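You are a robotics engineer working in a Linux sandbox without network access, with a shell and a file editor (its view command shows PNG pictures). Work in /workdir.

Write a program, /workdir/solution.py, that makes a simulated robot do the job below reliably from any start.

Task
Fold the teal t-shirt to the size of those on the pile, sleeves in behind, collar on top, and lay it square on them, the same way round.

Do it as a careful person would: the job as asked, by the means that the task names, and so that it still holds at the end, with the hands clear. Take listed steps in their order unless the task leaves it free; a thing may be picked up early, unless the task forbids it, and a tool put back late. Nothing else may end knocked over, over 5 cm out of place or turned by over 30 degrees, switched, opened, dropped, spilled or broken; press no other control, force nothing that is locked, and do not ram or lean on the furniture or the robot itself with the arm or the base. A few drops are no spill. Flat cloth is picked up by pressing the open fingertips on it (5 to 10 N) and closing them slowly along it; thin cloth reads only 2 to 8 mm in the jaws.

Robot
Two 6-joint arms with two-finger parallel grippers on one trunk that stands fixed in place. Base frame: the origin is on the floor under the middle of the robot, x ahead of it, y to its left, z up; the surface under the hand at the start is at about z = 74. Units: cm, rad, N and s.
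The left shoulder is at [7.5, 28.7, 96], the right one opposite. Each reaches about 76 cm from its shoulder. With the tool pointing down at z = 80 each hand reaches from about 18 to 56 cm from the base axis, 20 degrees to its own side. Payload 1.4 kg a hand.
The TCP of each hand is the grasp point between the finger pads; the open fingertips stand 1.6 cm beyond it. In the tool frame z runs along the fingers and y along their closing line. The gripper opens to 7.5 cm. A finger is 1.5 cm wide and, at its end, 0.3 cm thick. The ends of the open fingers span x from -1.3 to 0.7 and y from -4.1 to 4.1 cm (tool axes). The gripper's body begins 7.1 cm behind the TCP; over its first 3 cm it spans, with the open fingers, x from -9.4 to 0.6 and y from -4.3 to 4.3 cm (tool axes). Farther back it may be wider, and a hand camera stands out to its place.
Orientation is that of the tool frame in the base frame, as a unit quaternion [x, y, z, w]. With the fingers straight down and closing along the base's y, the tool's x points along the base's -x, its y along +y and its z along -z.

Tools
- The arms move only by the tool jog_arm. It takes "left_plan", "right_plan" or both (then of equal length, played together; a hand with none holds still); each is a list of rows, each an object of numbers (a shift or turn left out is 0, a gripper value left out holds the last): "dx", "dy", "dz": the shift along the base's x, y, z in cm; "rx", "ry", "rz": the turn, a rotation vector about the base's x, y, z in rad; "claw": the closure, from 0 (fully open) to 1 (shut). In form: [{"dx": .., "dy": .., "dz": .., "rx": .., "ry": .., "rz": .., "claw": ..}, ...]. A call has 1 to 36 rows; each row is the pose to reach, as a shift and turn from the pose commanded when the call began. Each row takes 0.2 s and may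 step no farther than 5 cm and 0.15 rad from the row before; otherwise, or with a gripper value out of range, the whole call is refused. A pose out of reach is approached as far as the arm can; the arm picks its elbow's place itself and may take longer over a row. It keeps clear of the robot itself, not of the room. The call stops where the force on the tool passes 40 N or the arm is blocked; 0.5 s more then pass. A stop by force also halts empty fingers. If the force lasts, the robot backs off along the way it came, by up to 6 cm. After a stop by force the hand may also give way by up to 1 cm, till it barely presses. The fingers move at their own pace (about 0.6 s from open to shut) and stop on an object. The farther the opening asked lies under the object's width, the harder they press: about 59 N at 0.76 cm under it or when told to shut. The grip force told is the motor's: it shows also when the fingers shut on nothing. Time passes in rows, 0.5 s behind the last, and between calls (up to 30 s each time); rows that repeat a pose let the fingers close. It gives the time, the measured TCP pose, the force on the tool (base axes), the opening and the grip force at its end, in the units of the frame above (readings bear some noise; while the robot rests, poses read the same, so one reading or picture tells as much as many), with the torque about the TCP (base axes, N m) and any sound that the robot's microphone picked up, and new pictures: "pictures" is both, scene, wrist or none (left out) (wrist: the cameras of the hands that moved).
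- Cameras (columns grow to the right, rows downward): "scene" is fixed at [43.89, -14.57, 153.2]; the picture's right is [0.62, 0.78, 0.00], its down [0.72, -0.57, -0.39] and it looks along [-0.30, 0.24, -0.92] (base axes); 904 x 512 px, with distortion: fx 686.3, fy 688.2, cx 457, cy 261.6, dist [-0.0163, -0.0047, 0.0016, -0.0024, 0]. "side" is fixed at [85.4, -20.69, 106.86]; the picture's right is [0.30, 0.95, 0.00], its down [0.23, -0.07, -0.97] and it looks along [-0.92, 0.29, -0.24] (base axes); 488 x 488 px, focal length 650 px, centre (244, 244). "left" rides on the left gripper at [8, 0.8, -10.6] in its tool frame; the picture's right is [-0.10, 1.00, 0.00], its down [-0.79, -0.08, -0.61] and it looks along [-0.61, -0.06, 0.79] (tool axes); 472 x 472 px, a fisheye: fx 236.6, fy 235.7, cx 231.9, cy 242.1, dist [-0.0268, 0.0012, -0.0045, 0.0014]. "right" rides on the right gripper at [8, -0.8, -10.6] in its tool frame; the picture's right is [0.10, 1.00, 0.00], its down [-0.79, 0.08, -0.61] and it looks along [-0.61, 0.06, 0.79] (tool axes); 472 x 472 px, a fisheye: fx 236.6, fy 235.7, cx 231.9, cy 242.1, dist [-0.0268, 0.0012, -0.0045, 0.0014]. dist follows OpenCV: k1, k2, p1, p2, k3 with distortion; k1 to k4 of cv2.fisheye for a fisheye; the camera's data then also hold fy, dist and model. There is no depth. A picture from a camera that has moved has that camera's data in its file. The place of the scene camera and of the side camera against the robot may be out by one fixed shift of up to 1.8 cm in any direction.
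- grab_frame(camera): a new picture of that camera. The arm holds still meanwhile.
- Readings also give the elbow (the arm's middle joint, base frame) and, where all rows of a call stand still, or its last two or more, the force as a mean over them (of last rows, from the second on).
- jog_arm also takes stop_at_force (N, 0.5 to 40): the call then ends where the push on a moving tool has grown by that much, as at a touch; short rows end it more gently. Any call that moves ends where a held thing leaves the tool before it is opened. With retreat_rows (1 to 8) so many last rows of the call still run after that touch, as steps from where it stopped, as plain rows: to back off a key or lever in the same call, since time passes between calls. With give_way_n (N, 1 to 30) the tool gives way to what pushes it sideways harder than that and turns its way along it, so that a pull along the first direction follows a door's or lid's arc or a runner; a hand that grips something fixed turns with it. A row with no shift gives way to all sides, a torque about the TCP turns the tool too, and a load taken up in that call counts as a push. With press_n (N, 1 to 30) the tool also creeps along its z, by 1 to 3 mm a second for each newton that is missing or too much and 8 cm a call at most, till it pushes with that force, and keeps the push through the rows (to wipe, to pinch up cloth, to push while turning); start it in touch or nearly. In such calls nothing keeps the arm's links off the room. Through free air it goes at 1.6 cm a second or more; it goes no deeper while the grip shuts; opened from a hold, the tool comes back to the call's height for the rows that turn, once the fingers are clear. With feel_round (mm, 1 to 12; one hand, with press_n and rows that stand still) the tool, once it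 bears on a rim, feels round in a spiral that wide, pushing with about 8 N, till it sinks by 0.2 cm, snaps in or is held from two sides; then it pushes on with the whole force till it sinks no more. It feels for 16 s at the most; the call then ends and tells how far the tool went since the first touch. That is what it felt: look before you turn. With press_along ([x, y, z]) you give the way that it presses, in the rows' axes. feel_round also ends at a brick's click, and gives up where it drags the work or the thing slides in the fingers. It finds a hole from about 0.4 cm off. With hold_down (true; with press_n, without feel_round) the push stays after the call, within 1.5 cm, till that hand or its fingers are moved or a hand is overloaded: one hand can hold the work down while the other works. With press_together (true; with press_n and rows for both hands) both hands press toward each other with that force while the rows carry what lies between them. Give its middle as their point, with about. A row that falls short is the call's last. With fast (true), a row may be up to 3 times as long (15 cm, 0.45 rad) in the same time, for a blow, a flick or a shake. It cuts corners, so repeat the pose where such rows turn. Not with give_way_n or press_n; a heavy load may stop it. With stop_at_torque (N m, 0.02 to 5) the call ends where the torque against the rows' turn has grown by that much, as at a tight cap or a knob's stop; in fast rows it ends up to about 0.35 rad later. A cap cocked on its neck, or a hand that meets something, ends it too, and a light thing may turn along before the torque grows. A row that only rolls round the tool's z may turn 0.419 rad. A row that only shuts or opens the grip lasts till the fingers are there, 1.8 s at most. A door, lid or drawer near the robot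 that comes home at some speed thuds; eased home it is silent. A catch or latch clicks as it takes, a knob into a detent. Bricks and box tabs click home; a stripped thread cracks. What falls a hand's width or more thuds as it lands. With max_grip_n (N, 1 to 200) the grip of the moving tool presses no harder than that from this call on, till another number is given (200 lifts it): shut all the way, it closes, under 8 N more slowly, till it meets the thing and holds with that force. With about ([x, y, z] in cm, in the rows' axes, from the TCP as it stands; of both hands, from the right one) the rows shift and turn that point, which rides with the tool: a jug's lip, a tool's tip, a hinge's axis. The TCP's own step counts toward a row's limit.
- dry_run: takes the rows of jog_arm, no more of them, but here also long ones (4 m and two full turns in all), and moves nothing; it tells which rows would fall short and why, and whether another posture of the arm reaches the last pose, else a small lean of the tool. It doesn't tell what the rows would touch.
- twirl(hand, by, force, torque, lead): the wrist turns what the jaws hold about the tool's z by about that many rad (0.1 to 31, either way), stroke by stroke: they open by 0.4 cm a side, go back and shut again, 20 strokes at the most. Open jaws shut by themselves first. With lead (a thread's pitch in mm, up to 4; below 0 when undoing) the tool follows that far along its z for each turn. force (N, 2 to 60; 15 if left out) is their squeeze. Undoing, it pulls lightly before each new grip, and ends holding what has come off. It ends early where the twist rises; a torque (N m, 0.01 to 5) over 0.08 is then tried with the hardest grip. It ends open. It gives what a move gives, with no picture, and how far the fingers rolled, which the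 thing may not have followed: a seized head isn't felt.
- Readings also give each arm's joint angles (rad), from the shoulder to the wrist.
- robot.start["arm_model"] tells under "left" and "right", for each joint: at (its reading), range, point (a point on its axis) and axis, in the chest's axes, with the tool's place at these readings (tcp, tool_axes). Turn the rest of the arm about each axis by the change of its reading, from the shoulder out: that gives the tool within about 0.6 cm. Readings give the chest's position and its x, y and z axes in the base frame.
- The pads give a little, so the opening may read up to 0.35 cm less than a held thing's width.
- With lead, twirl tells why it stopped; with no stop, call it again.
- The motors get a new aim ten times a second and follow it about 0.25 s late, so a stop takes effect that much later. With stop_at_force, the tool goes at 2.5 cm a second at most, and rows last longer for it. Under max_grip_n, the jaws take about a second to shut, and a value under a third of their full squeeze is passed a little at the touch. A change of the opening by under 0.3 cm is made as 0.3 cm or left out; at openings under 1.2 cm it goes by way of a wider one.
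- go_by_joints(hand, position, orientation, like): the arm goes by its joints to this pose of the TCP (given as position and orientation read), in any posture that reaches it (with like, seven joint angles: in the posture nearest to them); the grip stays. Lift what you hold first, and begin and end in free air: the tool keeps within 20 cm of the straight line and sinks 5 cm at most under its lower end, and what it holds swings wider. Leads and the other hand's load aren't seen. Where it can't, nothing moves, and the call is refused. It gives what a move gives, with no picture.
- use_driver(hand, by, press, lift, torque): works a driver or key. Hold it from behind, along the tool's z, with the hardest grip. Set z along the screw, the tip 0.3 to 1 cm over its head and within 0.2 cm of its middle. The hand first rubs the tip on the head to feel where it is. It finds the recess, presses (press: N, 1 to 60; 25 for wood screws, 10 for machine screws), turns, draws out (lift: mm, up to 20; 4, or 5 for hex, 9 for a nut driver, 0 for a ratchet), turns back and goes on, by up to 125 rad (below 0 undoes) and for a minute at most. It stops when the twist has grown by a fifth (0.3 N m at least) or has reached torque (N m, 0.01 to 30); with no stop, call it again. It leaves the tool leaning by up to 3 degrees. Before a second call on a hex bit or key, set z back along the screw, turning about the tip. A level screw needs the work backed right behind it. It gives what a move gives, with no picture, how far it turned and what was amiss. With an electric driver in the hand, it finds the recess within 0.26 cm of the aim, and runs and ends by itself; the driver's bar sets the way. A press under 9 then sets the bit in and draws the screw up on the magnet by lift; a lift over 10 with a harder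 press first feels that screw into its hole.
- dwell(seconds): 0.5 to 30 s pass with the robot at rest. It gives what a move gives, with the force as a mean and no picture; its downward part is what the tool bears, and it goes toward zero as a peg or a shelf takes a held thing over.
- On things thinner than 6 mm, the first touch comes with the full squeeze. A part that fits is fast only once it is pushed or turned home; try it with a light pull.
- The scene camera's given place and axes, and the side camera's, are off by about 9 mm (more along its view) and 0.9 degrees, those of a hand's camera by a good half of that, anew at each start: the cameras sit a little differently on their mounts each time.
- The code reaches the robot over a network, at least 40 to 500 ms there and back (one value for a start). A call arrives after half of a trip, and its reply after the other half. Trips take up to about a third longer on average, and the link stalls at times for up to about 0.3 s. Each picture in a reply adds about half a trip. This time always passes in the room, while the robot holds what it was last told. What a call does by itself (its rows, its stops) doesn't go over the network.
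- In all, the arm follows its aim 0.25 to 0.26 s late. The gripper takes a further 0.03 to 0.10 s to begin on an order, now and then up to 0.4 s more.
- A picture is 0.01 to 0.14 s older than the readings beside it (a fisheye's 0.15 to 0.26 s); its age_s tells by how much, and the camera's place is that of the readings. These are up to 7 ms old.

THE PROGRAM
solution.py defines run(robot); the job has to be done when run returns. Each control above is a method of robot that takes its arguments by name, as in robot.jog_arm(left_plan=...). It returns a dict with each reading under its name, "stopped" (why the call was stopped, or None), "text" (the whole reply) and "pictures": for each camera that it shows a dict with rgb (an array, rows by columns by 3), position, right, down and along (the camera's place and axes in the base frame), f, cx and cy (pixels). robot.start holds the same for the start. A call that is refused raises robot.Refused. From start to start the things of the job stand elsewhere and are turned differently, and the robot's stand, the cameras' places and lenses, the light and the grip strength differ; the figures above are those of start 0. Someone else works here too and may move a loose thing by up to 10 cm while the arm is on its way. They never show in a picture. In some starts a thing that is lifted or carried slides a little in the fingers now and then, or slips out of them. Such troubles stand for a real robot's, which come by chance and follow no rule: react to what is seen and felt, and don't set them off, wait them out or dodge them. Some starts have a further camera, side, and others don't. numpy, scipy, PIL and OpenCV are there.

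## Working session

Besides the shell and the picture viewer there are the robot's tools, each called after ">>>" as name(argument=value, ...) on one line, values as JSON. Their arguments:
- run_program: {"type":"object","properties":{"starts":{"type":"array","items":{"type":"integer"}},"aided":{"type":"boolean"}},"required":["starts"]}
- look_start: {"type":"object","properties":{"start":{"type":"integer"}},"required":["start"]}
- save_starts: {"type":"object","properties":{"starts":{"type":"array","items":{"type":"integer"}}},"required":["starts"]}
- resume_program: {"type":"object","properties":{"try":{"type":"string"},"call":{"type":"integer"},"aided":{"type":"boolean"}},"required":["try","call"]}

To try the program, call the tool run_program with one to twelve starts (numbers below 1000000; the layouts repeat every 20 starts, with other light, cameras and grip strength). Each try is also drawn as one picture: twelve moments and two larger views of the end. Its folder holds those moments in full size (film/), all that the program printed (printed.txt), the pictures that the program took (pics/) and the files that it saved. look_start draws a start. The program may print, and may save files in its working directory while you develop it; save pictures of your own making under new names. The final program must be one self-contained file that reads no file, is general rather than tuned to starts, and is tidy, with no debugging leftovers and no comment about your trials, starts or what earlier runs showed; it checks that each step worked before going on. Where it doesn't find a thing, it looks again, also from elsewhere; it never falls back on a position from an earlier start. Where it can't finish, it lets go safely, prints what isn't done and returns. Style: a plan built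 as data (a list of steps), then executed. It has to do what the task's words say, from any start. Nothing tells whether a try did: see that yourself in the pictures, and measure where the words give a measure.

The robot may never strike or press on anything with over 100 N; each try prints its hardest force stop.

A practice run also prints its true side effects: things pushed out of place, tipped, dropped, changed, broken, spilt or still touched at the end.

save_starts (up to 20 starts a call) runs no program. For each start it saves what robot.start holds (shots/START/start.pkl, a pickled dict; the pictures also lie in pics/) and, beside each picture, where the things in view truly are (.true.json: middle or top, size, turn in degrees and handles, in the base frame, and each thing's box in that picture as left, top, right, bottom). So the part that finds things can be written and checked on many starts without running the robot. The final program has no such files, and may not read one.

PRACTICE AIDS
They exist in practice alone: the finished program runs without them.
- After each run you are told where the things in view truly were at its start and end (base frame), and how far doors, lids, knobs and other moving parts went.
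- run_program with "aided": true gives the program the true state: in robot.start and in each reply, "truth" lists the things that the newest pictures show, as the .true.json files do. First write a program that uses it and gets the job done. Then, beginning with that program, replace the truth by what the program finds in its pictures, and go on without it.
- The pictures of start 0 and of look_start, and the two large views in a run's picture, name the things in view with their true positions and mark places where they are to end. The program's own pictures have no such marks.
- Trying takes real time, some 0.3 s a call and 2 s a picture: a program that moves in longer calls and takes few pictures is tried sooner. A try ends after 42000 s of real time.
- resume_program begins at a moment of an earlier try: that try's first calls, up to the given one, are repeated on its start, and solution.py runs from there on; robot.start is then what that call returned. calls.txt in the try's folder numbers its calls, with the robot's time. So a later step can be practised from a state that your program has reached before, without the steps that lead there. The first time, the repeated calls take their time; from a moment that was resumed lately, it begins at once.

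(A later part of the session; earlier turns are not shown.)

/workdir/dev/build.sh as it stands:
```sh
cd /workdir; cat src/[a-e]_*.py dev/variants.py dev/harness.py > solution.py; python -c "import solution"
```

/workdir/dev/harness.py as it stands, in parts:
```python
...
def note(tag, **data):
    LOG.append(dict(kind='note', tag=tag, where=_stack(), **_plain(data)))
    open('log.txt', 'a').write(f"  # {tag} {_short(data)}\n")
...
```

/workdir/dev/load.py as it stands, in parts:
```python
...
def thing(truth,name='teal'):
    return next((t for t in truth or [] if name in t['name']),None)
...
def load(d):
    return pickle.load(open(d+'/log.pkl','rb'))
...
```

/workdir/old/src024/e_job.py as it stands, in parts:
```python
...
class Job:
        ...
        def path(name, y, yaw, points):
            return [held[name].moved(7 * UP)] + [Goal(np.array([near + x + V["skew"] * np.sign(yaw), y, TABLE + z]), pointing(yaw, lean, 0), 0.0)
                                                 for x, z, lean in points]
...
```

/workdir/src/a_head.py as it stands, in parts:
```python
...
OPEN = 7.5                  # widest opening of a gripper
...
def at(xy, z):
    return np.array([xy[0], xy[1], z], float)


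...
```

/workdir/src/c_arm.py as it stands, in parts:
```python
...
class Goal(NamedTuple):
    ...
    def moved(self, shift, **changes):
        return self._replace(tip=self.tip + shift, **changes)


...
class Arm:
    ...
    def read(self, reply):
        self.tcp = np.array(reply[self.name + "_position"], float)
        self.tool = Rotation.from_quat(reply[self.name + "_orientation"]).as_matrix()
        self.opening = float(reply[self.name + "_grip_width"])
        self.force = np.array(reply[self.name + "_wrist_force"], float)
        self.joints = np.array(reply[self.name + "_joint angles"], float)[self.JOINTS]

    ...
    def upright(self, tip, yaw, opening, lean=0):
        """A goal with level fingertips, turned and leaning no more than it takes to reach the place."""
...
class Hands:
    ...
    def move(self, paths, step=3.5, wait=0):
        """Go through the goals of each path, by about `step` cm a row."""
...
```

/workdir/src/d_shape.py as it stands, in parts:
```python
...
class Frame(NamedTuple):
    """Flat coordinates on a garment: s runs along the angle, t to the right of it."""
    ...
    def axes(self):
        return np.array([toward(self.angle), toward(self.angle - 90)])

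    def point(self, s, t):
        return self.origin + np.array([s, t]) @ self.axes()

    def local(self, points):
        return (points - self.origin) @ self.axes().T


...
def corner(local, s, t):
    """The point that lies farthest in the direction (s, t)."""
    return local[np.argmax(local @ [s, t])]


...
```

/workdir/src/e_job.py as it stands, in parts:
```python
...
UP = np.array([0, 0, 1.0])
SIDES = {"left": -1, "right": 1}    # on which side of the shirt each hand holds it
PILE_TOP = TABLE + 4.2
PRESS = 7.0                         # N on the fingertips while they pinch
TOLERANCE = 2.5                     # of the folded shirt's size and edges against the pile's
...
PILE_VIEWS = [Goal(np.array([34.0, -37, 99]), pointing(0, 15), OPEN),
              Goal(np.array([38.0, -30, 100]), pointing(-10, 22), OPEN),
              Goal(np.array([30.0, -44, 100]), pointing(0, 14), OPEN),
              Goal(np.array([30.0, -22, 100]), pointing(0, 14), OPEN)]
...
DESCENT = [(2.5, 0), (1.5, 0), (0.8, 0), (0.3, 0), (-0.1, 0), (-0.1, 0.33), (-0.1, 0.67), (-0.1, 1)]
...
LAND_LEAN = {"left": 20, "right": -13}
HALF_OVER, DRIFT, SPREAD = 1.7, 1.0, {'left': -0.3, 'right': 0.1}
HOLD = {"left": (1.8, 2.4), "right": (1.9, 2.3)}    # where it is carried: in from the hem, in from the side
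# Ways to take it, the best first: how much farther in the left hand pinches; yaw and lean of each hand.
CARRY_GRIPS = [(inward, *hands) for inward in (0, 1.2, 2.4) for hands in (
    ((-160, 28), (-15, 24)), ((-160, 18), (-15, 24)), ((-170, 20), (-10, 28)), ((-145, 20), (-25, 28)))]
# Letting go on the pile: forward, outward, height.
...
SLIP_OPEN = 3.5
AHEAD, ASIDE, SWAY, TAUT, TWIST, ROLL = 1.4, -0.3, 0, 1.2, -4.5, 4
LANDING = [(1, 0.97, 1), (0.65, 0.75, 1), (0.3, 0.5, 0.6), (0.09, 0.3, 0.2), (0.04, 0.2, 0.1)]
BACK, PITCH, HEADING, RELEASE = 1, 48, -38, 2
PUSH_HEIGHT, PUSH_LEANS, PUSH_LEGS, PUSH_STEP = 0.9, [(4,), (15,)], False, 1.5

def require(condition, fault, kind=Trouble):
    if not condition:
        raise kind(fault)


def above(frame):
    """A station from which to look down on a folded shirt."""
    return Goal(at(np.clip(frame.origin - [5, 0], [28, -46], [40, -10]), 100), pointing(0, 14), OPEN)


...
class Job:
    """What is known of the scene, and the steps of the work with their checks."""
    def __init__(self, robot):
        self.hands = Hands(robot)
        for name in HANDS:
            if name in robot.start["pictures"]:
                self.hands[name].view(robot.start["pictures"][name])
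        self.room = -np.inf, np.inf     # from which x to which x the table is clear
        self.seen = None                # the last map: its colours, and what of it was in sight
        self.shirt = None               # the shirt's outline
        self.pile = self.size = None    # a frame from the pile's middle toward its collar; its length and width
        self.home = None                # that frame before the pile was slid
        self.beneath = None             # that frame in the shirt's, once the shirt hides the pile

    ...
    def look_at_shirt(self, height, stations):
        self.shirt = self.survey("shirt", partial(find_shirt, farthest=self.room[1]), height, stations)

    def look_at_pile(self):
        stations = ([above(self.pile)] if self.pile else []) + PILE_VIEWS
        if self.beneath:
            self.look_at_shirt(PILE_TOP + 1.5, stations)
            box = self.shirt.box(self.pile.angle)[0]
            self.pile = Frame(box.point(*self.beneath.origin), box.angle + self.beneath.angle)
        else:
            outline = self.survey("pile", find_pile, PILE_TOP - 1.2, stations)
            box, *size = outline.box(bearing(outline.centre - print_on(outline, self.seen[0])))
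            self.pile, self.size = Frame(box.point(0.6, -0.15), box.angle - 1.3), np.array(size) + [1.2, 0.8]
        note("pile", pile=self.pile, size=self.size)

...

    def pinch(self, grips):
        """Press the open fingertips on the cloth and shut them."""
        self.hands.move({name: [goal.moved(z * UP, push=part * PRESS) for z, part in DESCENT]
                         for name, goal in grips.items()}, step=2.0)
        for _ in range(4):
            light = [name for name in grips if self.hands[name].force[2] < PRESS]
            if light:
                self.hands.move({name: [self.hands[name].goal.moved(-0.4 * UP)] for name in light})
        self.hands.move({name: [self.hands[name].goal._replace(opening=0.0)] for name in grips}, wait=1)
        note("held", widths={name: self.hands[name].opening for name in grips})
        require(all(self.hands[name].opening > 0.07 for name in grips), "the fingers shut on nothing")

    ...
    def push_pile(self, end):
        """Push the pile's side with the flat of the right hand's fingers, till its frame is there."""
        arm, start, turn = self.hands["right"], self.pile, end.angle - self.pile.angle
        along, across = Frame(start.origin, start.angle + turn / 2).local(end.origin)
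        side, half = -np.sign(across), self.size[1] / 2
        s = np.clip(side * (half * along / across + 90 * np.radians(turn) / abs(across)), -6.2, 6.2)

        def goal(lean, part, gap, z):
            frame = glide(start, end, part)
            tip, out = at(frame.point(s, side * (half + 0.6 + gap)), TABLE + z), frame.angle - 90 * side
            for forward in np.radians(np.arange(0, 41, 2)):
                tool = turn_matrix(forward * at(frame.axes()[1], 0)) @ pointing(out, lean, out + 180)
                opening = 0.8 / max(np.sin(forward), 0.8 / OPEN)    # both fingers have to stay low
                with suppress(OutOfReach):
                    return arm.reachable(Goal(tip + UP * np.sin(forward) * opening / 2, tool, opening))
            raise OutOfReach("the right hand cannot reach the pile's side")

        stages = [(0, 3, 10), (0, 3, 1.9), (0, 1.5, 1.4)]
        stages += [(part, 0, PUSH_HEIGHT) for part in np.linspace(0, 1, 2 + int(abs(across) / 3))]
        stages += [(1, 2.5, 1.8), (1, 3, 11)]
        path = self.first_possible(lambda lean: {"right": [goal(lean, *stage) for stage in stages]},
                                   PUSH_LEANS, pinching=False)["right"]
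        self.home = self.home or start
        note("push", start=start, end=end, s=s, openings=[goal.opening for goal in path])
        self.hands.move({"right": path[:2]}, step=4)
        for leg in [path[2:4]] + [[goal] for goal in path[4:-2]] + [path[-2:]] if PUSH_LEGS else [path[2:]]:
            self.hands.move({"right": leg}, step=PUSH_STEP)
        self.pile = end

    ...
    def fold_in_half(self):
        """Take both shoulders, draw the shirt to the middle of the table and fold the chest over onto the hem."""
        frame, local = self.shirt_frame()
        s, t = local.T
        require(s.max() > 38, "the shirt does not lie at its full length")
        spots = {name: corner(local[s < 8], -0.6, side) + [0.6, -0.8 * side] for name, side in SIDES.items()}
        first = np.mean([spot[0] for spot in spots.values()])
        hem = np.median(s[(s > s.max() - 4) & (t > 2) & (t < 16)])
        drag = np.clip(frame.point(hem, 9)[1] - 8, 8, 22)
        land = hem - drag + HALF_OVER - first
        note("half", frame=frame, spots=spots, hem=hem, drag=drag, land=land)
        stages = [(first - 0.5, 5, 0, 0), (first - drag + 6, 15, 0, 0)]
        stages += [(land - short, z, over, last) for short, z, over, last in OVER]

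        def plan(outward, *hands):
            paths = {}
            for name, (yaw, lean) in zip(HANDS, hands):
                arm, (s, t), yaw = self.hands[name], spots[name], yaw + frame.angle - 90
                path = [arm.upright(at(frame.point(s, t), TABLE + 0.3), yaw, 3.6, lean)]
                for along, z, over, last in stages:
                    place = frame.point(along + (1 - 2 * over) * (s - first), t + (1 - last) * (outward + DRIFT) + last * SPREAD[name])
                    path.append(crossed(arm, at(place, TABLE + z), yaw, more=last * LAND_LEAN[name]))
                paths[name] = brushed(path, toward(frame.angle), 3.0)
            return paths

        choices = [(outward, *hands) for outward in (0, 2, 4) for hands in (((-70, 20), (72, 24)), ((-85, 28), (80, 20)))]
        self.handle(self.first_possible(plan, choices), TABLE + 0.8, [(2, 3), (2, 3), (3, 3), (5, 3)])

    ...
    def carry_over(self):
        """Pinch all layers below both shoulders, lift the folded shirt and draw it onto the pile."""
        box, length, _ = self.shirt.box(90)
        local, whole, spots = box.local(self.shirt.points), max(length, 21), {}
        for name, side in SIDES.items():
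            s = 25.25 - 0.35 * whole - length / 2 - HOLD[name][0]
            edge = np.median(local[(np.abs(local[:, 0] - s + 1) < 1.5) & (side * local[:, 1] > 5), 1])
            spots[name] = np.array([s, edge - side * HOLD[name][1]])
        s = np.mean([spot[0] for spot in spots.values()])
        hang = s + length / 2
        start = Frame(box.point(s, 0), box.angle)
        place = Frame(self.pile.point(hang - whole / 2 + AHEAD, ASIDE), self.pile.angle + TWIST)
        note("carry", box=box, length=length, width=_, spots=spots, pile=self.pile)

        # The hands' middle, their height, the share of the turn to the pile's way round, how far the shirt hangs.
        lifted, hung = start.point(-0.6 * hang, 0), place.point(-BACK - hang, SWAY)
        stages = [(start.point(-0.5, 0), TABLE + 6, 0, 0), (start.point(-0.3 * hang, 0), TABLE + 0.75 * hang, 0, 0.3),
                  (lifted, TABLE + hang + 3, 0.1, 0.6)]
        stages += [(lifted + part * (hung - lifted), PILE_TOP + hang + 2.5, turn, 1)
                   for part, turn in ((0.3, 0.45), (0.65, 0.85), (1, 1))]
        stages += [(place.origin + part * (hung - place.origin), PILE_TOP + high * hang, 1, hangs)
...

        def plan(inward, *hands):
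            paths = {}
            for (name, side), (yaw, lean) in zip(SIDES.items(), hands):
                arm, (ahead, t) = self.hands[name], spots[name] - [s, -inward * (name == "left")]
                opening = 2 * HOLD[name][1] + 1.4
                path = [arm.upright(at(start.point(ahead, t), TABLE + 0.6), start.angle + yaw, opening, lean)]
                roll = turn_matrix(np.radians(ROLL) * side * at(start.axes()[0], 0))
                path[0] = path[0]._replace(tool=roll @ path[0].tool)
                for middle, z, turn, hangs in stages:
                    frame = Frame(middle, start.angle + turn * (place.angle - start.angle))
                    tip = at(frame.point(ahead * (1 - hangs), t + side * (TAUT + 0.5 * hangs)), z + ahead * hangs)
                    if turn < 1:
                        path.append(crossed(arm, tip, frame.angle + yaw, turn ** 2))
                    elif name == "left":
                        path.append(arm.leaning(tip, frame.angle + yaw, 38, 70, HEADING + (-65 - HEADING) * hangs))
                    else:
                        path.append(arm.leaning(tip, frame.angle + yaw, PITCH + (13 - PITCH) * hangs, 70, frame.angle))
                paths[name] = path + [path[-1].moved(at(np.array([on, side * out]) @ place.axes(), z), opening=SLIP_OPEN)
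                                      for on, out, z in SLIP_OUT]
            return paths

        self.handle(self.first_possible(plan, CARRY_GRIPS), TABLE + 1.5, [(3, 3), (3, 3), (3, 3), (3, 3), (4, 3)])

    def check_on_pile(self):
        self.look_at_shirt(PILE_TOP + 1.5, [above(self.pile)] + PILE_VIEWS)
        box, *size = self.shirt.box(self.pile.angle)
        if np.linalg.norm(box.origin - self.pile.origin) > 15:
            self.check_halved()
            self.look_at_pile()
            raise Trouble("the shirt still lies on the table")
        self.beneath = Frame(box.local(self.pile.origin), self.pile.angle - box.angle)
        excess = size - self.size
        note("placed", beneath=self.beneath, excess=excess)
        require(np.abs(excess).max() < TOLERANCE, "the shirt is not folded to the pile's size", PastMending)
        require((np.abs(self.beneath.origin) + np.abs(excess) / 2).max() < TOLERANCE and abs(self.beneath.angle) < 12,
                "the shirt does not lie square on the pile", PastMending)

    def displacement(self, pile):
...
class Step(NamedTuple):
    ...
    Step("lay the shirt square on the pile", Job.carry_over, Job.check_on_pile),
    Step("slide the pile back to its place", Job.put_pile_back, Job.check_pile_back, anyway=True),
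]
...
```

View /workdir/view/f.jpg

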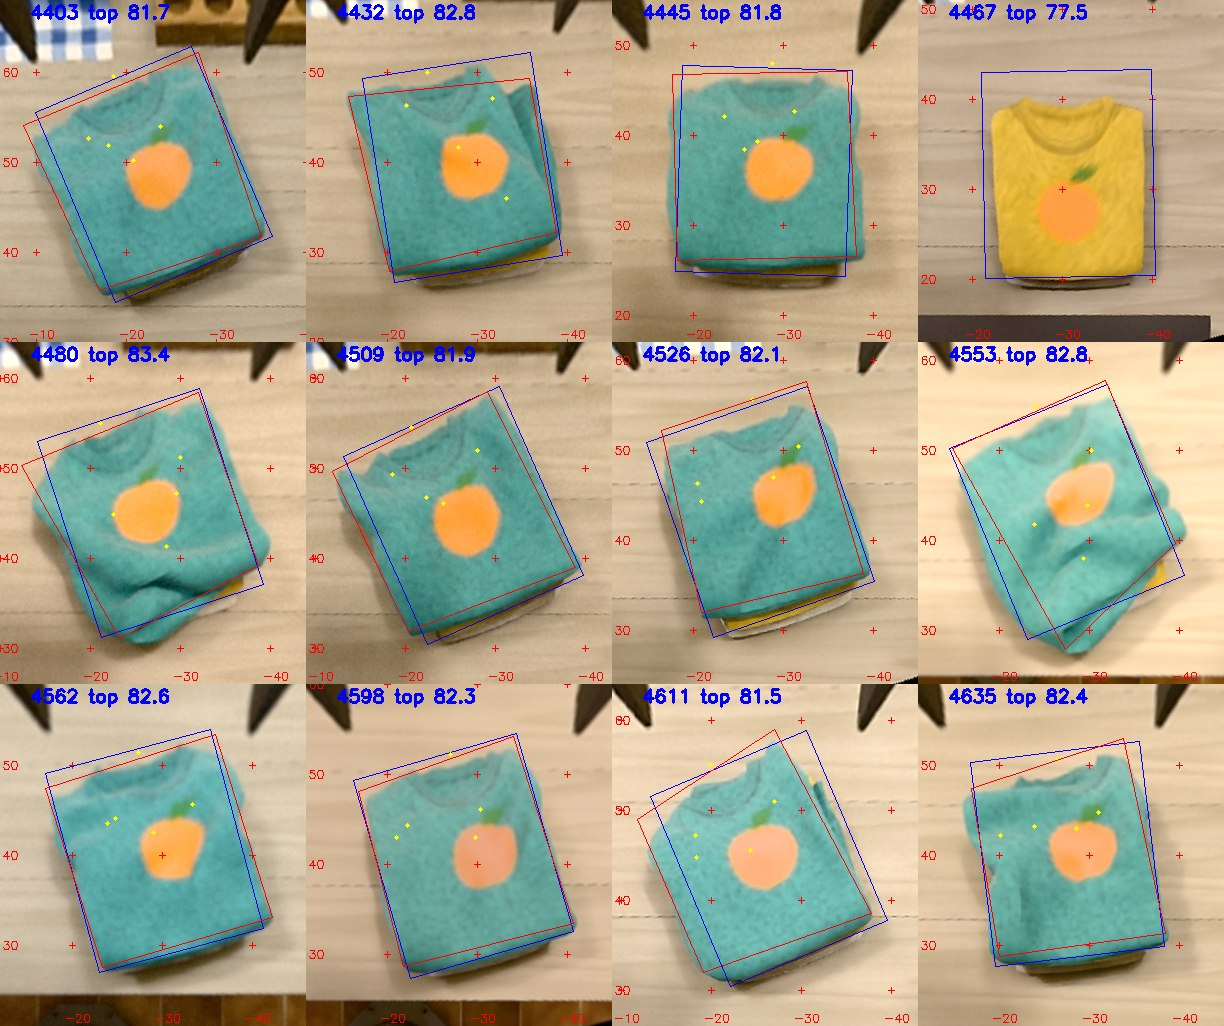

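```bash
cd /workdir && cat > dev/p7.py <<'E'
exec(open('dev/load.py').read())
R=[]
for run in sys.argv[1:]:
  for d in sorted(glob.glob(f'runs/{run}_*'),key=lambda d:int(d.split('start')[-1])):
    if not os.path.exists(d+'/log.pkl'): continue
    L=load(d); K=[i for i,e in enumerate(L) if e.get('tag')=='held' and 'carry' in e['where']]
    H=[i for i,e in enumerate(L) if e.get('tag')=='half']
    if not K or not H: continue
    k=K[0]; ic=max(i for i,e in enumerate(L[:k]) if e.get('tag')=='carry'); c=L[ic]
    tr=lambda i: next(thing(x['reply'].get('truth')) for x in L[:i][::-1] if 'reply' in x and thing(x['reply'].get('truth')))
    t0=tr(H[0]); t1=tr(ic); P=[i for i,e in enumerate(L) if e['kind']=='view' and 'check_on_pile' in e['where']]
    if not P: continue
    t2=tr(P[0]); h=L[H[0]]; S=Frame(np.array(h['frame'][0]),h['frame'][1])
    F0=Frame(np.array(t0['centre'][:2]),90); cs=F0.local(np.array(t0['corners'])[:,:2]); own0=F0.local(np.array(t0['own_corners'])[:2,:2])
    hn,hf=corner(cs,1,-1),corner(cs,1,1); a=own0[0,1]-hn[1]; b=hf[1]-own0[1,1]
    box=Frame(np.array(c['box'][0]),c['box'][1]); own=box.local(np.array(t1['own_corners'])[:2,:2])
    sp={n:np.array(v) for n,v in c['spots'].items()}
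    o0,o1=S.local(np.array(t0['own_corners'])[:2,:2]),S.local(np.array(t1['own_corners'])[:2,:2])
    nk=lambda t: np.linalg.norm(np.array(t['own_corners'])[:2,:2]-t['neck'][:2],axis=1)
    W=list(L[k]['widths'].values()); drop=nk(t2)-nk(t1)
    R.append([int(run),int(d[-4:]),sp['left'][1]-(own[0,1]-a),own[0,0]-sp['left'][0],W[0]*10,drop[0],own[1,1]+b-sp['right'][1],own[1,0]-sp['right'][0],W[1]*10,drop[1],*(o1-o0)[:,1],(o1-o0)[:,0].mean()+h['drag'],S.local(box.point(*sp['left']))[1],S.local(box.point(*sp['right']))[1],S.local(F0.point(*hn))[1],S.local(F0.point(*hf))[1]])
R=np.array(R); pickle.dump(R,open('view/r7.pkl','wb'))
print('run start | L in down w drop | R in down w drop | hem dt L R, ds | spots t in strip frame | hem edges')
for r in R[np.argsort(R[:,4])][:26]: print(int(r[0]),int(r[1]),r[2:6],r[6:10],r[10:13],r[13:15],r[15:])
for run in set(R[:,0]): print(run,R[R[:,0]==run][:,2:].mean(0),'\n    ',R[R[:,0]==run][:,2:].std(0))
print('drops',R[(R[:,5]>4)|(R[:,9]>4)][:,:10])
E
python dev/p7.py 025 026 027 029
```

```text
run start | L in down w drop | R in down w drop | hem dt L R, ds | spots t in strip frame | hem edges
27 4174 [ 2.6  0.8  4.  -1.4] [1.5 1.1 7.5 0.3] [-0.6 -1.5  0.1] [ 1.2 15.6] [-0.7 18.7]
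25 3757 [ 1.1  3.5  4.1 -3.3] [ 1.9  2.9  5.8 -3.7] [ 0.4 -0.4  0.5] [ 1.4 16. ] [-0.6 17.9]
29 4553 [-0.4  2.1  4.2 10.2] [-0.1  1.6  8.8  1.3] [-0.2 -1.7 -0.1] [ 0.1 16.2] [ 0.6 17.8]
25 3812 [ 1.2  3.2  4.3 -0.8] [-0.4  2.3  6.   0.8] [ 0.2 -1.1  1.2] [ 0.7 17.3] [-0.6 18.1]
27 4287 [1.8 0.8 4.3 3.6] [ 0.7  0.2  7.8 -0.7] [ 0.8 -0.6 -0.2] [ 1.8 16.3] [-0.8 17.6]
25 3776 [0.5 2.5 4.3 0.2] [1.9 2.5 7.9 1.1] [ 0.3 -1.  -0.1] [ 0.9 16.3] [ 0.1 19.1]
27 4216 [1.  0.9 4.4 0.1] [ 0.2  0.7  7.9 -0.3] [ 0.5 -0.9 -0.4] [ 1.1 16.1] [-0.5 17.1]
25 3645 [ 1.6  1.5  4.4 -0.1] [-0.2  2.5  7.3  0.2] [-0.1 -1.1 -0.4] [ 1.3 17.2] [-0.2 18.1]
29 4480 [-0.2  3.   4.5  8.1] [0.5 1.2 6.9 1.6] [ 0.6 -0.9 -0.3] [ 0.7 17.7] [ 0.1 19. ]
29 4445 [ 1.   1.3  4.6 -0.6] [-1.   2.3  6.1  0.8] [-0.3 -2.5  0.3] [ 0.6 16.5] [-0.1 18.1]
29 4635 [ 1.   0.7  4.7 -3.3] [ 2.7  1.5  7.  -1.4] [1.4 0.9 0.4] [ 2.8 17.2] [ 0.2 18.8]
29 4562 [ 0.8  1.6  4.7 -0.9] [ 0.6  1.5  7.4 -0.4] [ 0.8  0.1 -0.7] [ 1.1 16.7] [-0.5 17.2]
26 3987 [ 1.2  2.3  4.8 -0.4] [2.4 1.5 7.7 0.3] [ 0.8 -0.  -1.1] [ 1.9 16.2] [-0.1 18.6]
27 4300 [ 1.7  1.2  4.8 -0.1] [2.2 0.9 8.1 0.3] [-0.1 -0.1  0.1] [ 1.5 16.3] [-0.1 18.7]
26 4070 [ 1.6  1.2  4.9 -0.8] [-1.   2.1  6.6  0.2] [ 0.4 -1.7 -0.3] [ 2.1 17.5] [ 0.2 18.3]
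25 3734 [ 1.7  1.8  4.9 -1.1] [0.1 2.3 6.1 1.2] [-0.8 -1.6  0.4] [ 1.4 16.6] [ 0.7 18.5]
26 3917 [ 2.2  1.5  5.1 -0.5] [1.3 1.8 8.5 0.2] [ 0.6 -0.1 -0.8] [ 2.2 17. ] [-0.7 18.4]
27 4082 [ 0.6  0.9  5.6 -1.7] [-0.1  0.8  7.5  0.5] [-1.1 -1.9  0.5] [-1.1 15.5] [-0.6 17.3]
29 4432 [ 1.3  2.3  5.7 -2.6] [2.1 1.9 7.3 1.5] [-0.3 -0.2 -0.4] [ 0.9 15.7] [ 0.3 18.4]
29 4598 [ 2.   1.5  5.7 -0.6] [ 0.8  1.4  6.6 -0.4] [-0.3 -0.7 -0.1] [ 1.7 15.9] [ 0.  17.4]
29 4403 [ 0.3  2.5  5.9 -0.3] [0.5 0.9 6.8 0.6] [ 0.3 -0.7 -0.3] [ 0.4 16.9] [-0.3 18.1]
26 3891 [2.2 1.8 5.9 0.2] [-0.1  2.2  6.3  0.7] [ 0.3 -0.1 -0.9] [ 2.7 17.5] [ 0.  17.5]
25 3601 [2.2 1.8 6.1 0.3] [-1.   2.2  4.5 10.2] [ 0.4 -1.3 -0.2] [ 1.9 17.9] [-0.5 18.4]
27 4104 [ 2.5  0.3  6.2 -0.8] [1.4 1.6 8.1 0.4] [-1.  -2.1 -0. ] [ 1.2 15.7] [-0.3 19.4]
27 4125 [ 1.4  0.7  6.2 -2.1] [ 1.7  1.1  8.1 -0.7] [-0.2 -0.6 -0.1] [ 1.  16.1] [-0.3 18.3]
26 4009 [ 2.1  1.5  6.3 -0.3] [0.6 1.8 6.7 0.5] [ 0.  -0.3 -0.6] [ 2.3 17.4] [ 0.2 18.3]
25.0 [ 1.6  2.6  5.9 -1.   0.5  2.6  6.2  2.3 -0.1 -1.1 -0.1  1.4 16.8 -0.2 18.3] 
     [0.6 0.6 1.4 1.4 0.9 0.5 1.1 5.  0.5 0.5 0.6 0.4 0.7 0.4 0.4]
26.0 [ 1.8  2.   6.4 -0.4  1.2  1.8  7.4  0.5 -0.  -0.9 -0.4  1.6 16.4 -0.1 18.5] 
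     [0.6 0.6 1.1 0.6 1.2 0.3 1.  0.6 0.5 0.9 0.6 0.7 0.8 0.3 0.5]
27.0 [ 1.8  0.9  5.7 -0.7  1.2  0.8  8.  -0.1 -0.3 -1.  -0.   1.2 16.  -0.4 18.2] 
     [0.6 0.3 1.3 1.6 0.7 0.4 0.5 0.5 0.6 0.8 0.2 0.8 0.5 0.2 0.7]
29.0 [ 0.8  2.   5.4  0.8  1.1  1.6  7.1  0.4  0.3 -0.6 -0.2  1.2 16.7  0.1 18.3] 
     [0.7 0.7 0.8 4.1 1.1 0.4 0.7 1.  0.6 0.9 0.4 0.8 0.6 0.4 0.7]
drops [[  25.  3601.     2.2    1.8    6.1    0.3   -1.     2.2    4.5   10.2]
 [  25.  3711.     1.6    2.4    6.9   -0.4    1.2    2.6    6.    11. ]
 [  25.  3787.     1.2    3.1    6.9    1.     0.2    2.5    4.5   10.2]
 [  29.  4480.    -0.2    3.     4.5    8.1    0.5    1.2    6.9    1.6]
 [  29.  4553.    -0.4    2.1    4.2   10.2   -0.1    1.6    8.8    1.3]]
```

```bash
cd /workdir && mkdir -p old/src029 && cp src/*.py old/src029/ && python - <<'E'
p='src/e_job.py'; s=open(p).read()
def rep(a,b):
    global s
    assert a in s, a
    s=s.replace(a,b)
rep("HALF_OVER, DRIFT, SPREAD = 1.7, 1.0, {'left': -0.3, 'right': 0.1}","HALF_OVER, DRIFT, SPREAD = 1.4, 0.5, {'left': 0.1, 'right': 0.5}")
rep('HOLD = {"left": (1.8, 2.4), "right": (1.9, 2.3)} ','HOLD = {"left": (1.7, 2.4), "right": (1.9, 2.3)} ')
rep('''# Ways to take it, the best first: how much farther in the left hand pinches; yaw and lean of each hand.
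CARRY_GRIPS = [(inward, *hands) for inward in (0, 1.2, 2.4) for hands in (
''','''# Ways to carry it, the best first: how much farther in the left hand pinches; how the hands point as they
# lay it down (heading of the left, lean of the right); yaw and lean of each hand as it pinches.
CARRY_WAYS = [(inward, *landing, *hands) for inward in (0, 1.2) for landing in ((-38, 48), (-55, 32)) for hands in (
''')
rep("def plan(inward, *hands):","def plan(inward, heading, pitch, *hands):")
rep("HEADING + (-65 - HEADING) * hangs","heading + (-65 - heading) * hangs")
rep("PITCH + (13 - PITCH) * hangs","pitch + (13 - pitch) * hangs")
rep("plan, CARRY_GRIPS","plan, CARRY_WAYS")
rep('''LANDING = [(1, 0.97, 1), (0.65, 0.75, 1), (0.3, 0.5, 0.6), (0.09, 0.3, 0.2), (0.04, 0.2, 0.1)]
BACK, PITCH, HEADING, RELEASE = 1, 48, -38, 2''','''LANDING = [(1, 0.97, 1), (0.68, 0.83, 1), (0.38, 0.62, 0.6), (0.18, 0.43, 0.3), (0.1, 0.2, 0.1)]
BACK, RELEASE = 2, 2.2
SQUARE, SQUARE_PRESS, SHOULDER = "press", 5.0, np.array([1.0, 0.7])''')
rep("= 1.4, -0.3, 0, 1.2, -4.5, 4","= 1.0, -0.3, 0, 1.2, -4.5, {'left': 4, 'right': 4}")
rep("np.radians(ROLL) * side","np.radians(ROLL[name]) * side")
# hem prior
rep('''        self.home = None                # that frame before''','''        self.hem = None                 # a frame from the middle of the hem, before it was covered; its width
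        self.home = None                # that frame before''')
rep('''        note("half", frame''','''        width = np.percentile(t[s > hem - 5], 90)
        self.hem = Frame(frame.point(hem, width / 2), frame.angle), width
        note("half", width=width, frame''')
rep('''        local, whole, spots = box.local(self.shirt.points), max(length, 21), {}
''','''        local, whole, spots, openings = box.local(self.shirt.points), max(length, 21), {}, {}
        hem, hem_width = self.hem
''')
rep('''            spots[name] = np.array([s, edge - side * HOLD[name][1]])
''','''            beyond = side * hem.local(box.point(s, edge))[1] - hem_width / 2 - HEM_SLACK[name]
            inside = HOLD[name][1] + np.clip(beyond, 0, 1.5)
            spots[name], openings[name] = np.array([s, edge - side * inside]), min(2 * inside + 1.4, OPEN)
''')
rep('''                opening = 2 * HOLD[name][1] + 1.4
''','')
rep("start.angle + yaw, opening, lean)]","start.angle + yaw, openings[name], lean)]")
rep('''# Ways to carry it''','''HEM_SLACK = {"left": 0.7, "right": 0.0}
# Ways to carry it''')
rep('note("carry", box=box','note("carry", openings=openings, box=box')
# press split from pinch
rep('''    def pinch(self, grips):
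        """Press the open fingertips on the cloth and shut them."""
        self.hands.move({name: [goal.moved(z * UP, push=part * PRESS) for z, part in DESCENT]
                         for name, goal in grips.items()}, step=2.0)
        for _ in range(4):
            light = [name for name in grips if self.hands[name].force[2] < PRESS]
            if light:
                self.hands.move({name: [self.hands[name].goal.moved(-0.4 * UP)] for name in light})
''','''    def press(self, grips, force):
        """Come down on the cloth from close above, till the fingertips press on it."""
        self.hands.move({name: [goal.moved(z * UP, push=part * force) for z, part in DESCENT]
                         for name, goal in grips.items()}, step=2.0)
        for _ in range(4):
            light = [name for name in grips if self.hands[name].force[2] < force]
            if light:
                self.hands.move({name: [self.hands[name].goal.moved(-0.4 * UP)] for name in light})

    def pinch(self, grips):
        """Press the open fingertips on the cloth and shut them."""
        self.press(grips, PRESS)
''')
rep('''    def check_on_pile(self):
        self.look_at_shirt(PILE_TOP + 1.5, [above(self.pile)] + PILE_VIEWS)
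''','''    def shoulders(self):
        """For each side, the corner of the shirt's shoulder in the pile's frame, and its way to the pile's corner."""
        local = self.pile.local(self.shirt.points)
        corners = {side: corner(local, 1, 0.7 * side) for side in SIDES.values()}
        return [(side, point, (self.size / 2 - SHOULDER) * [1, side] - point) for side, point in corners.items()]

    def square_shoulders(self):
        """Draw each shoulder that lies off the pile's corner to it."""
        arm = self.hands["right"]
        for side, point, way in self.shoulders():
            note("shoulder", side=side, point=point, way=way)
            way = np.clip(way, [0, -3], 3.5)
            if np.linalg.norm(way) > 0.9:
                shift = at(way @ self.pile.axes(), 0)
                tip = at(self.pile.point(*point - [1.6, 1.6 * side]), PILE_TOP + 0.4)
                grip = arm.upright(tip, self.pile.angle, 2.0 if SQUARE == "press" else 4.0)
                self.hands.move({"right": [grip.moved(6 * UP)]}, step=4.5)
                if SQUARE == "press":
                    self.press({"right": grip}, SQUARE_PRESS)
                    self.hands.move({"right": [arm.goal.moved(shift)]}, step=0.6, wait=1)
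                    self.hands.move({"right": [grip.moved(shift + 1.5 * UP), grip.moved(shift + 7 * UP)]})
                else:
                    self.pinch({"right": grip})
                    held = grip._replace(opening=0.0)
                    self.hands.move({"right": [held.moved(2 * UP), held.moved(shift + 2 * UP), held.moved(shift + 0.6 * UP)]}, step=1)
                    self.hands.move({"right": [grip.moved(shift + 0.6 * UP), grip.moved(shift + 0.6 * UP), grip.moved(shift + 7 * UP)]})

    def check_squared(self):
        self.look_at_shirt(PILE_TOP + 0.9, [above(self.pile)] + PILE_VIEWS)
        box, *size = self.shirt.box(self.pile.angle)
        self.beneath = Frame(box.local(self.pile.origin), self.pile.angle - box.angle)
        note("squared", beneath=self.beneath, excess=size - self.size, ways=[way for _, _, way in self.shoulders()])

    def check_on_pile(self):
        self.look_at_shirt(PILE_TOP + 0.9, [above(self.pile)] + PILE_VIEWS)
''')
rep('''        require(np.abs(excess).max() < TOLERANCE, "the shirt is not folded to the pile's size", PastMending)
        require((np.abs(self.beneath.origin) + np.abs(excess) / 2).max() < TOLERANCE and abs(self.beneath.angle) < 12,
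                "the shirt does not lie square on the pile", PastMending)
''','')
rep("self.look_at_shirt(PILE_TOP + 1.5, stations)","self.look_at_shirt(PILE_TOP + 0.9, stations)")
rep('''    Step("slide the pile back''','''    Step("square the shoulders", Job.square_shoulders, Job.check_squared),
    Step("slide the pile back''')
rep('''        for leg in [path[2:4]] + [[goal] for goal in path[4:-2]] + [path[-2:]] if PUSH_LEGS else [path[2:]]:
            self.hands.move({"right": leg}, step=PUSH_STEP)
''','''        self.hands.move({"right": path[2:]}, step=1.5)
''')
rep("PUSH_HEIGHT, PUSH_LEANS, PUSH_LEGS, PUSH_STEP = 0.9, [(4,), (15,)], False, 1.5","PUSH_HEIGHT, PUSH_LEANS = 0.9, [(4,), (15,)]")
open(p,'w').write(s)
E
cat > dev/variants.py <<'E'

V = dict(film=())
R8 = dict(ROLL={'left': 8, 'right': 7})
VARIANTS = [{}, dict(SQUARE='pinch') | R8, R8, dict(SQUARE='pinch')]
E
sh dev/build.sh; python dev/fake.py 4400 1500 | tail -22 | cut -c1-220;  python dev/fake.py 4420 100 | head -3
```

```text
The shirt lies folded on the pile.
eal=5 stop=None | r n=6 p=[44.59, -22.25, 78.91] F=[0, 0, 9] w=1.9999999999999996 g=0
  # miss {'right': [-0.31, -0.06, -1.19]}
60 jog_arm square_shoulders/move/jog t=116.9 real=5 stop=None | r n=3 p=[44.91, -22.19, 87.2] F=[0, 0, 9] w=1.9999999999999996 g=0
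  # miss {'right': [0.02, 0.0, -0.0]}
  # shoulder {'side': 1, 'point': [8.09, 6.71], 'way': [1.74, 1.6]}
61 jog_arm square_shoulders/move/jog t=118.3 real=5 stop=None | r n=3 p=[44.93, -34.16, 86.2] F=[0, 0, 9] w=1.9999999999999996 g=0
  # miss {'right': [-0.01, 0.0, 0.0]}
62 jog_arm square_shoulders/press/move/jog t=120.9 real=5 stop=None | r n=9 p=[44.64, -34.05, 78.93] F=[0, 0, 9] w=1.9999999999999996 g=0
  # miss {'right': [-0.3, 0.12, -1.17]}
63 jog_arm square_shoulders/move/jog t=122.7 real=5 stop=None | r n=5 p=[46.56, -35.36, 78.82] F=[0, 0, 9] w=1.9999999999999996 g=0
  # miss {'right': [-0.34, 0.13, -1.28]}
64 jog_arm square_shoulders/move/jog t=124.3 real=5 stop=None | r n=4 p=[46.92, -35.49, 87.19] F=[0, 0, 9] w=1.9999999999999996 g=0
  # miss {'right': [0.03, -0.0, -0.0]}
65 jog_arm check_squared/look_at_shirt/survey/move/jog t=126.5 real=5 stop=None | l n=7 p=[33.0, 36.11, 94.6] F=[0, 0, 9] w=7.5 g=0 | r n=7 p=[32.83, -30.07, 101.58] F=[0, 0, 9] w=7.5 g=0
  # miss {'left': [0.04, 0.01, -0.0], 'right': [0.23, -0.0, 0.01]}
66 grab_frame check_squared/look_at_shirt/survey/view t=126.8 real=5 stop=None
  # squared {'beneath': [[1.01, 0.02], -2.0], 'excess': [-1.62, -2.04], 'ways': [[2.55, -0.24], [1.74, 1.6]]}

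The shirt lies folded on the pile.
d {'beneath': [[1.01, 0.02], -2.0], 'excess': [-1.62, -2.05], 'ways': [[2.55, -0.24], [1.74, 1.6]]}
```

>>> run_program(starts=[4647,4663,4692,4705,4720,4741,4764,4788,4810,4834,4856,4877], aided=true)

```text
start 4647: the program ran to its end; ended at 143 s after 78 calls; force stops 0; side effects: none; picture: runs/030_start4647/film.png
truly, at the start (base frame, cm): teal t-shirt middle [30.7, -2.2, 75.2], its own corners (two of the hem, then the upper outer ends) [[36.2, 15.5, 75.1], [32.0, 12.2, 74.2], [44.5, 3.9, 74.9], [33.3, -11.6, 74.6]], the middle of its top edge [34.0, -19.6, 74.2], 47% lying open; folded yellow t-shirt middle [32.5, -40.8, 77.1], turned -71.0 degrees; folded white t-shirt middle [32.3, -40.3, 75.0], turned -74.0 degrees; checked napkin middle [68.9, -0.5, 75.3], its own corners [[83.1, 14.2, 74.0], [57.3, 17.0, 74.0], [58.0, -17.0, 74.0], [74.2, -18.6, 74.0]], 65% lying open
truly, at the end (base frame, cm): teal t-shirt middle [31.9, -40.3, 79.5], its own corners (two of the hem, then the upper outer ends) [[36.0, -36.2, 78.8], [37.8, -43.2, 79.3], [36.0, -43.5, 79.0], [34.0, -38.7, 79.0]], the middle of its top edge [42.0, -38.4, 78.4], 29% lying open; folded yellow t-shirt middle [32.9, -39.5, 77.1], turned -74.0 degrees; folded white t-shirt middle [32.8, -39.4, 75.0], turned -74.0 degrees; bread basket middle [69.0, 34.0, 76.0], turned 90.0 degrees
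The shirt lies folded on the pile.

start 4663: the program ran to its end; ended at 155 s after 70 calls; force stops 0; side effects: none; picture: runs/030_start4663/film.png
truly, at the start (base frame, cm): teal t-shirt middle [42.8, 2.5, 75.2], its own corners (two of the hem, then the upper outer ends) [[45.0, 20.9, 75.1], [41.5, 16.9, 74.2], [55.3, 11.0, 74.8], [47.0, -6.3, 74.6]], the middle of its top edge [49.2, -14.0, 74.2], 46% lying open; folded yellow t-shirt middle [48.0, -37.9, 77.1], turned -122.0 degrees; folded white t-shirt middle [47.8, -37.1, 75.0], turned -124.0 degrees
truly, at the end (base frame, cm): teal t-shirt middle [47.0, -35.9, 79.4], its own corners (two of the hem, then the upper outer ends) [[54.0, -34.9, 79.1], [48.9, -41.2, 79.0], [53.2, -35.2, 79.2], [49.8, -39.0, 79.2]], the middle of its top edge [57.6, -42.8, 77.0], 31% lying open; folded yellow t-shirt middle [47.2, -36.1, 77.1], turned -122.0 degrees; folded white t-shirt middle [47.1, -35.6, 75.0], turned -123.0 degrees; wooden cruet stand middle [73.6, -34.0, 75.3], turned 90.0 degrees
The shirt lies folded on the pile.

start 4692: the program ran to its end; ended at 164 s after 77 calls; force stops 0; side effects: none; picture: runs/030_start4692/film.png
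truly, at the start (base frame, cm): teal t-shirt middle [30.5, -2.2, 75.2], its own corners (two of the hem, then the upper outer ends) [[37.9, 14.8, 75.1], [33.4, 12.0, 74.2], [44.9, 2.4, 74.9], [32.0, -11.8, 74.6]], the middle of its top edge [31.9, -19.9, 74.2], 47% lying open; folded yellow t-shirt middle [38.1, -39.6, 77.1], turned -104.0 degrees; folded white t-shirt middle [38.0, -39.4, 75.0], turned -106.0 degrees
truly, at the end (base frame, cm): teal t-shirt middle [36.5, -39.8, 79.3], its own corners (two of the hem, then the upper outer ends) [[26.1, -44.0, 76.1], [42.4, -43.4, 78.4], [38.2, -38.7, 78.3], [36.7, -35.7, 78.2]], the middle of its top edge [48.7, -42.6, 78.3], 35% lying open; folded yellow t-shirt middle [38.7, -38.7, 77.1], turned -107.0 degrees; folded white t-shirt middle [38.5, -38.8, 75.0], turned -107.0 degrees
The shirt lies folded on the pile.

start 4705: the program ran to its end; ended at 134 s after 63 calls; force stops 0; side effects: none; picture: runs/030_start4705/film.png
truly, at the start (base frame, cm): teal t-shirt middle [36.2, 10.5, 75.2], its own corners (two of the hem, then the upper outer ends) [[44.6, 27.1, 75.1], [39.9, 24.5, 74.2], [50.9, 14.2, 74.8], [37.2, 0.8, 74.6]], the middle of its top edge [36.6, -7.2, 74.2], 47% lying open; folded yellow t-shirt middle [36.0, -27.9, 77.1], turned -92.0 degrees; folded white t-shirt middle [35.9, -27.8, 75.0], turned -95.0 degrees
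truly, at the end (base frame, cm): teal t-shirt middle [35.8, -28.3, 79.5], its own corners (two of the hem, then the upper outer ends) [[42.3, -23.5, 79.3], [40.6, -31.0, 79.1], [36.6, -27.0, 78.8], [39.8, -28.5, 79.7]], the middle of its top edge [48.1, -28.8, 77.1], 32% lying open; folded yellow t-shirt middle [36.0, -27.9, 77.1], turned -92.0 degrees; folded white t-shirt middle [35.9, -27.8, 75.0], turned -95.0 degrees
The shirt lies folded on the pile.

start 4720: the program ran to its end; ended at 144 s after 69 calls; force stops 0; side effects: none; picture: runs/030_start4720/film.png
truly, at the start (base frame, cm): teal t-shirt middle [39.4, 2.7, 75.2], its own corners (two of the hem, then the upper outer ends) [[42.2, 21.0, 75.1], [38.6, 17.2, 74.2], [52.2, 10.7, 74.9], [43.3, -6.2, 74.6]], the middle of its top edge [45.2, -14.0, 74.2], 47% lying open; folded yellow t-shirt middle [45.3, -38.8, 77.1], turned -102.0 degrees; folded white t-shirt middle [45.1, -38.8, 75.0], turned -104.0 degrees
truly, at the end (base frame, cm): teal t-shirt middle [44.2, -36.5, 79.4], its own corners (two of the hem, then the upper outer ends) [[50.9, -32.8, 79.1], [47.9, -41.8, 79.2], [50.0, -32.9, 79.1], [46.0, -38.2, 79.1]], the middle of its top edge [56.0, -41.5, 78.2], 32% lying open; folded yellow t-shirt middle [44.9, -37.3, 77.1], turned -106.0 degrees; folded white t-shirt middle [44.5, -37.4, 75.0], turned -107.0 degrees; wooden cruet stand middle [73.6, -34.0, 75.3], turned 90.0 degrees
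The shirt lies folded on the pile.

start 4741: the program ran to its end; ended at 153 s after 75 calls; force stops 0; side effects: none; picture: runs/030_start4741/film.png
truly, at the start (base frame, cm): teal t-shirt middle [35.4, 1.2, 75.2], its own corners (two of the hem, then the upper outer ends) [[38.2, 19.5, 75.1], [34.6, 15.7, 74.2], [48.2, 9.2, 74.9], [39.3, -7.7, 74.6]], the middle of its top edge [41.2, -15.5, 74.2], 47% lying open; folded yellow t-shirt middle [37.7, -45.8, 77.1], turned -79.0 degrees; folded white t-shirt middle [37.7, -44.8, 75.0], turned -81.0 degrees
truly, at the end (base frame, cm): teal t-shirt middle [36.8, -46.0, 79.5], its own corners (two of the hem, then the upper outer ends) [[26.7, -54.9, 75.4], [42.8, -48.4, 78.7], [35.8, -48.0, 78.3], [38.9, -42.5, 78.3]], the middle of its top edge [49.9, -44.4, 77.2], 34% lying open; folded yellow t-shirt middle [37.6, -44.7, 77.1], turned -80.0 degrees; folded white t-shirt middle [37.6, -44.1, 75.0], turned -81.0 degrees
The shirt lies folded on the pile.

start 4764: the program ran to its end; ended at 136 s after 74 calls; force stops 0; side effects: none; picture: runs/030_start4764/film.png
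truly, at the start (base frame, cm): teal t-shirt middle [39.6, -1.8, 75.2], its own corners (two of the hem, then the upper outer ends) [[47.1, 15.1, 75.1], [42.6, 12.4, 74.2], [54.1, 2.6, 74.8], [41.0, -11.5, 74.6]], the middle of its top edge [40.8, -19.5, 74.2], 47% lying open; folded yellow t-shirt middle [38.6, -40.8, 77.1], turned -78.0 degrees; folded white t-shirt middle [38.5, -39.9, 75.0], turned -80.0 degrees
truly, at the end (base frame, cm): teal t-shirt middle [36.7, -42.2, 79.5], its own corners (two of the hem, then the upper outer ends) [[27.6, -48.0, 75.4], [44.1, -45.9, 79.3], [38.2, -41.8, 78.5], [37.6, -36.6, 78.3]], the middle of its top edge [49.5, -41.4, 78.3], 34% lying open; folded yellow t-shirt middle [38.1, -39.9, 77.1], turned -86.0 degrees; folded white t-shirt middle [38.2, -39.6, 75.0], turned -86.0 degrees
The shirt lies folded on the pile.

start 4788: the program ran to its end; ended at 168 s after 70 calls; force stops 0; side effects: none; picture: runs/030_start4788/film.png
truly, at the start (base frame, cm): teal t-shirt middle [42.7, -8.5, 75.2], its own corners (two of the hem, then the upper outer ends) [[49.6, 8.7, 75.1], [45.2, 5.8, 74.2], [57.0, -3.6, 74.8], [44.5, -18.1, 74.6]], the middle of its top edge [44.6, -26.1, 74.2], 47% lying open; folded yellow t-shirt middle [38.4, -49.8, 77.1], turned -105.0 degrees; folded white t-shirt middle [38.2, -49.6, 75.0], turned -107.0 degrees
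truly, at the end (base frame, cm): teal t-shirt middle [38.8, -48.4, 79.3], its own corners (two of the hem, then the upper outer ends) [[45.0, -44.5, 79.0], [44.0, -54.2, 79.0], [43.2, -43.3, 79.2], [40.9, -50.1, 79.1]], the middle of its top edge [51.1, -50.3, 77.2], 31% lying open; folded yellow t-shirt middle [39.0, -48.7, 77.1], turned -101.0 degrees; folded white t-shirt middle [38.8, -49.1, 75.0], turned -103.0 degrees
The shirt lies folded on the pile.

start 4810: the program ran to its end; ended at 146 s after 73 calls; force stops 0; side effects: none; picture: runs/030_start4810/film.png
truly, at the start (base frame, cm): teal t-shirt middle [33.3, 0.1, 75.2], its own corners (two of the hem, then the upper outer ends) [[39.2, 17.7, 75.1], [34.9, 14.5, 74.2], [47.3, 5.9, 74.8], [35.7, -9.4, 74.6]], the middle of its top edge [36.2, -17.4, 74.2], 48% lying open; folded yellow t-shirt middle [45.3, -40.6, 77.1], turned -74.0 degrees; folded white t-shirt middle [45.2, -39.9, 75.0], turned -76.0 degrees
truly, at the end (base frame, cm): teal t-shirt middle [43.8, -38.6, 79.5], its own corners (two of the hem, then the upper outer ends) [[47.7, -31.8, 79.1], [49.7, -39.1, 79.0], [46.4, -34.6, 79.2], [46.7, -39.3, 79.7]], the middle of its top edge [55.9, -34.8, 78.4], 31% lying open; folded yellow t-shirt middle [45.1, -39.1, 77.1], turned -74.0 degrees; folded white t-shirt middle [44.9, -38.7, 75.0], turned -75.0 degrees; wooden cruet stand middle [73.6, -39.0, 75.3], turned 90.0 degrees
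The shirt lies folded on the pile.

start 4834: the program ran to its end; ended at 145 s after 76 calls; force stops 0; side effects: none; picture: runs/030_start4834/film.png
truly, at the start (base frame, cm): teal t-shirt middle [31.9, 2.0, 75.2], its own corners (two of the hem, then the upper outer ends) [[37.0, 19.8, 75.1], [33.0, 16.5, 74.2], [45.6, 8.4, 74.8], [34.7, -7.4, 74.6]], the middle of its top edge [35.5, -15.3, 74.2], 47% lying open; folded yellow t-shirt middle [42.6, -34.1, 77.1], turned -68.0 degrees; folded white t-shirt middle [42.4, -33.8, 75.0], turned -71.0 degrees
truly, at the end (base frame, cm): teal t-shirt middle [43.0, -32.7, 79.3], its own corners (two of the hem, then the upper outer ends) [[47.6, -26.5, 79.0], [49.5, -34.8, 79.1], [45.7, -29.8, 79.1], [45.3, -32.6, 79.6]], the middle of its top edge [53.8, -30.2, 76.3], 30% lying open; folded yellow t-shirt middle [42.1, -33.1, 77.1], turned -72.0 degrees; folded white t-shirt middle [42.0, -33.0, 75.0], turned -73.0 degrees; wooden cruet stand middle [68.6, -29.0, 75.3], turned 90.0 degrees
The shirt lies folded on the pile.

start 4856: the program ran to its end; ended at 135 s after 73 calls; force stops 0; side effects: none; picture: runs/030_start4856/film.png
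truly, at the start (base frame, cm): teal t-shirt middle [31.4, 3.2, 75.2], its own corners (two of the hem, then the upper outer ends) [[38.2, 20.4, 75.1], [33.8, 17.5, 74.2], [45.7, 8.2, 74.8], [33.2, -6.4, 74.6]], the middle of its top edge [33.4, -14.4, 74.2], 47% lying open; folded yellow t-shirt middle [38.2, -41.2, 77.1], turned -76.0 degrees; folded white t-shirt middle [38.0, -40.3, 75.0], turned -78.0 degrees; bread basket middle [69.0, 34.0, 76.0], turned 90.0 degrees; checked napkin middle [68.9, -0.5, 75.3], its own corners [[83.1, 14.2, 74.0], [57.3, 17.0, 74.0], [58.0, -17.0, 74.0], [74.2, -18.6, 74.0]], 65% lying open
truly, at the end (base frame, cm): teal t-shirt middle [37.6, -40.3, 79.5], its own corners (two of the hem, then the upper outer ends) [[42.3, -34.6, 79.0], [43.7, -44.3, 79.2], [40.6, -45.1, 80.6], [39.6, -39.2, 78.8]], the middle of its top edge [50.5, -39.9, 77.7], 31% lying open; folded yellow t-shirt middle [38.2, -39.6, 77.1], turned -81.0 degrees; folded white t-shirt middle [38.2, -39.1, 75.0], turned -81.0 degrees; bread basket middle [69.0, 34.0, 76.0], turned 90.0 degrees; wooden cruet stand middle [63.6, -34.0, 75.3], turned 90.0 degrees
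The shirt lies folded on the pile.

start 4877: the program ran to its end; ended at 142 s after 74 calls; force stops 0; side effects: none; picture: runs/030_start4877/film.png
truly, at the start (base frame, cm): teal t-shirt middle [37.2, -8.7, 75.2], its own corners (two of the hem, then the upper outer ends) [[39.5, 9.7, 75.1], [36.0, 5.8, 74.2], [49.8, -0.3, 74.9], [41.4, -17.5, 74.6]], the middle of its top edge [43.5, -25.3, 74.2], 47% lying open; folded yellow t-shirt middle [40.4, -47.6, 77.1], turned -74.0 degrees; folded white t-shirt middle [40.2, -46.8, 75.0], turned -76.0 degrees
truly, at the end (base frame, cm): teal t-shirt middle [39.7, -46.7, 79.3], its own corners (two of the hem, then the upper outer ends) [[44.1, -40.7, 79.1], [46.4, -51.0, 79.0], [41.8, -41.1, 79.1], [42.5, -47.3, 79.1]], the middle of its top edge [52.2, -44.0, 78.1], 31% lying open; folded yellow t-shirt middle [40.6, -47.0, 77.1], turned -78.0 degrees; folded white t-shirt middle [40.5, -46.3, 75.0], turned -79.0 degrees; wooden cruet stand middle [68.6, -44.0, 75.3], turned 90.0 degrees
The shirt lies folded on the pile.
```

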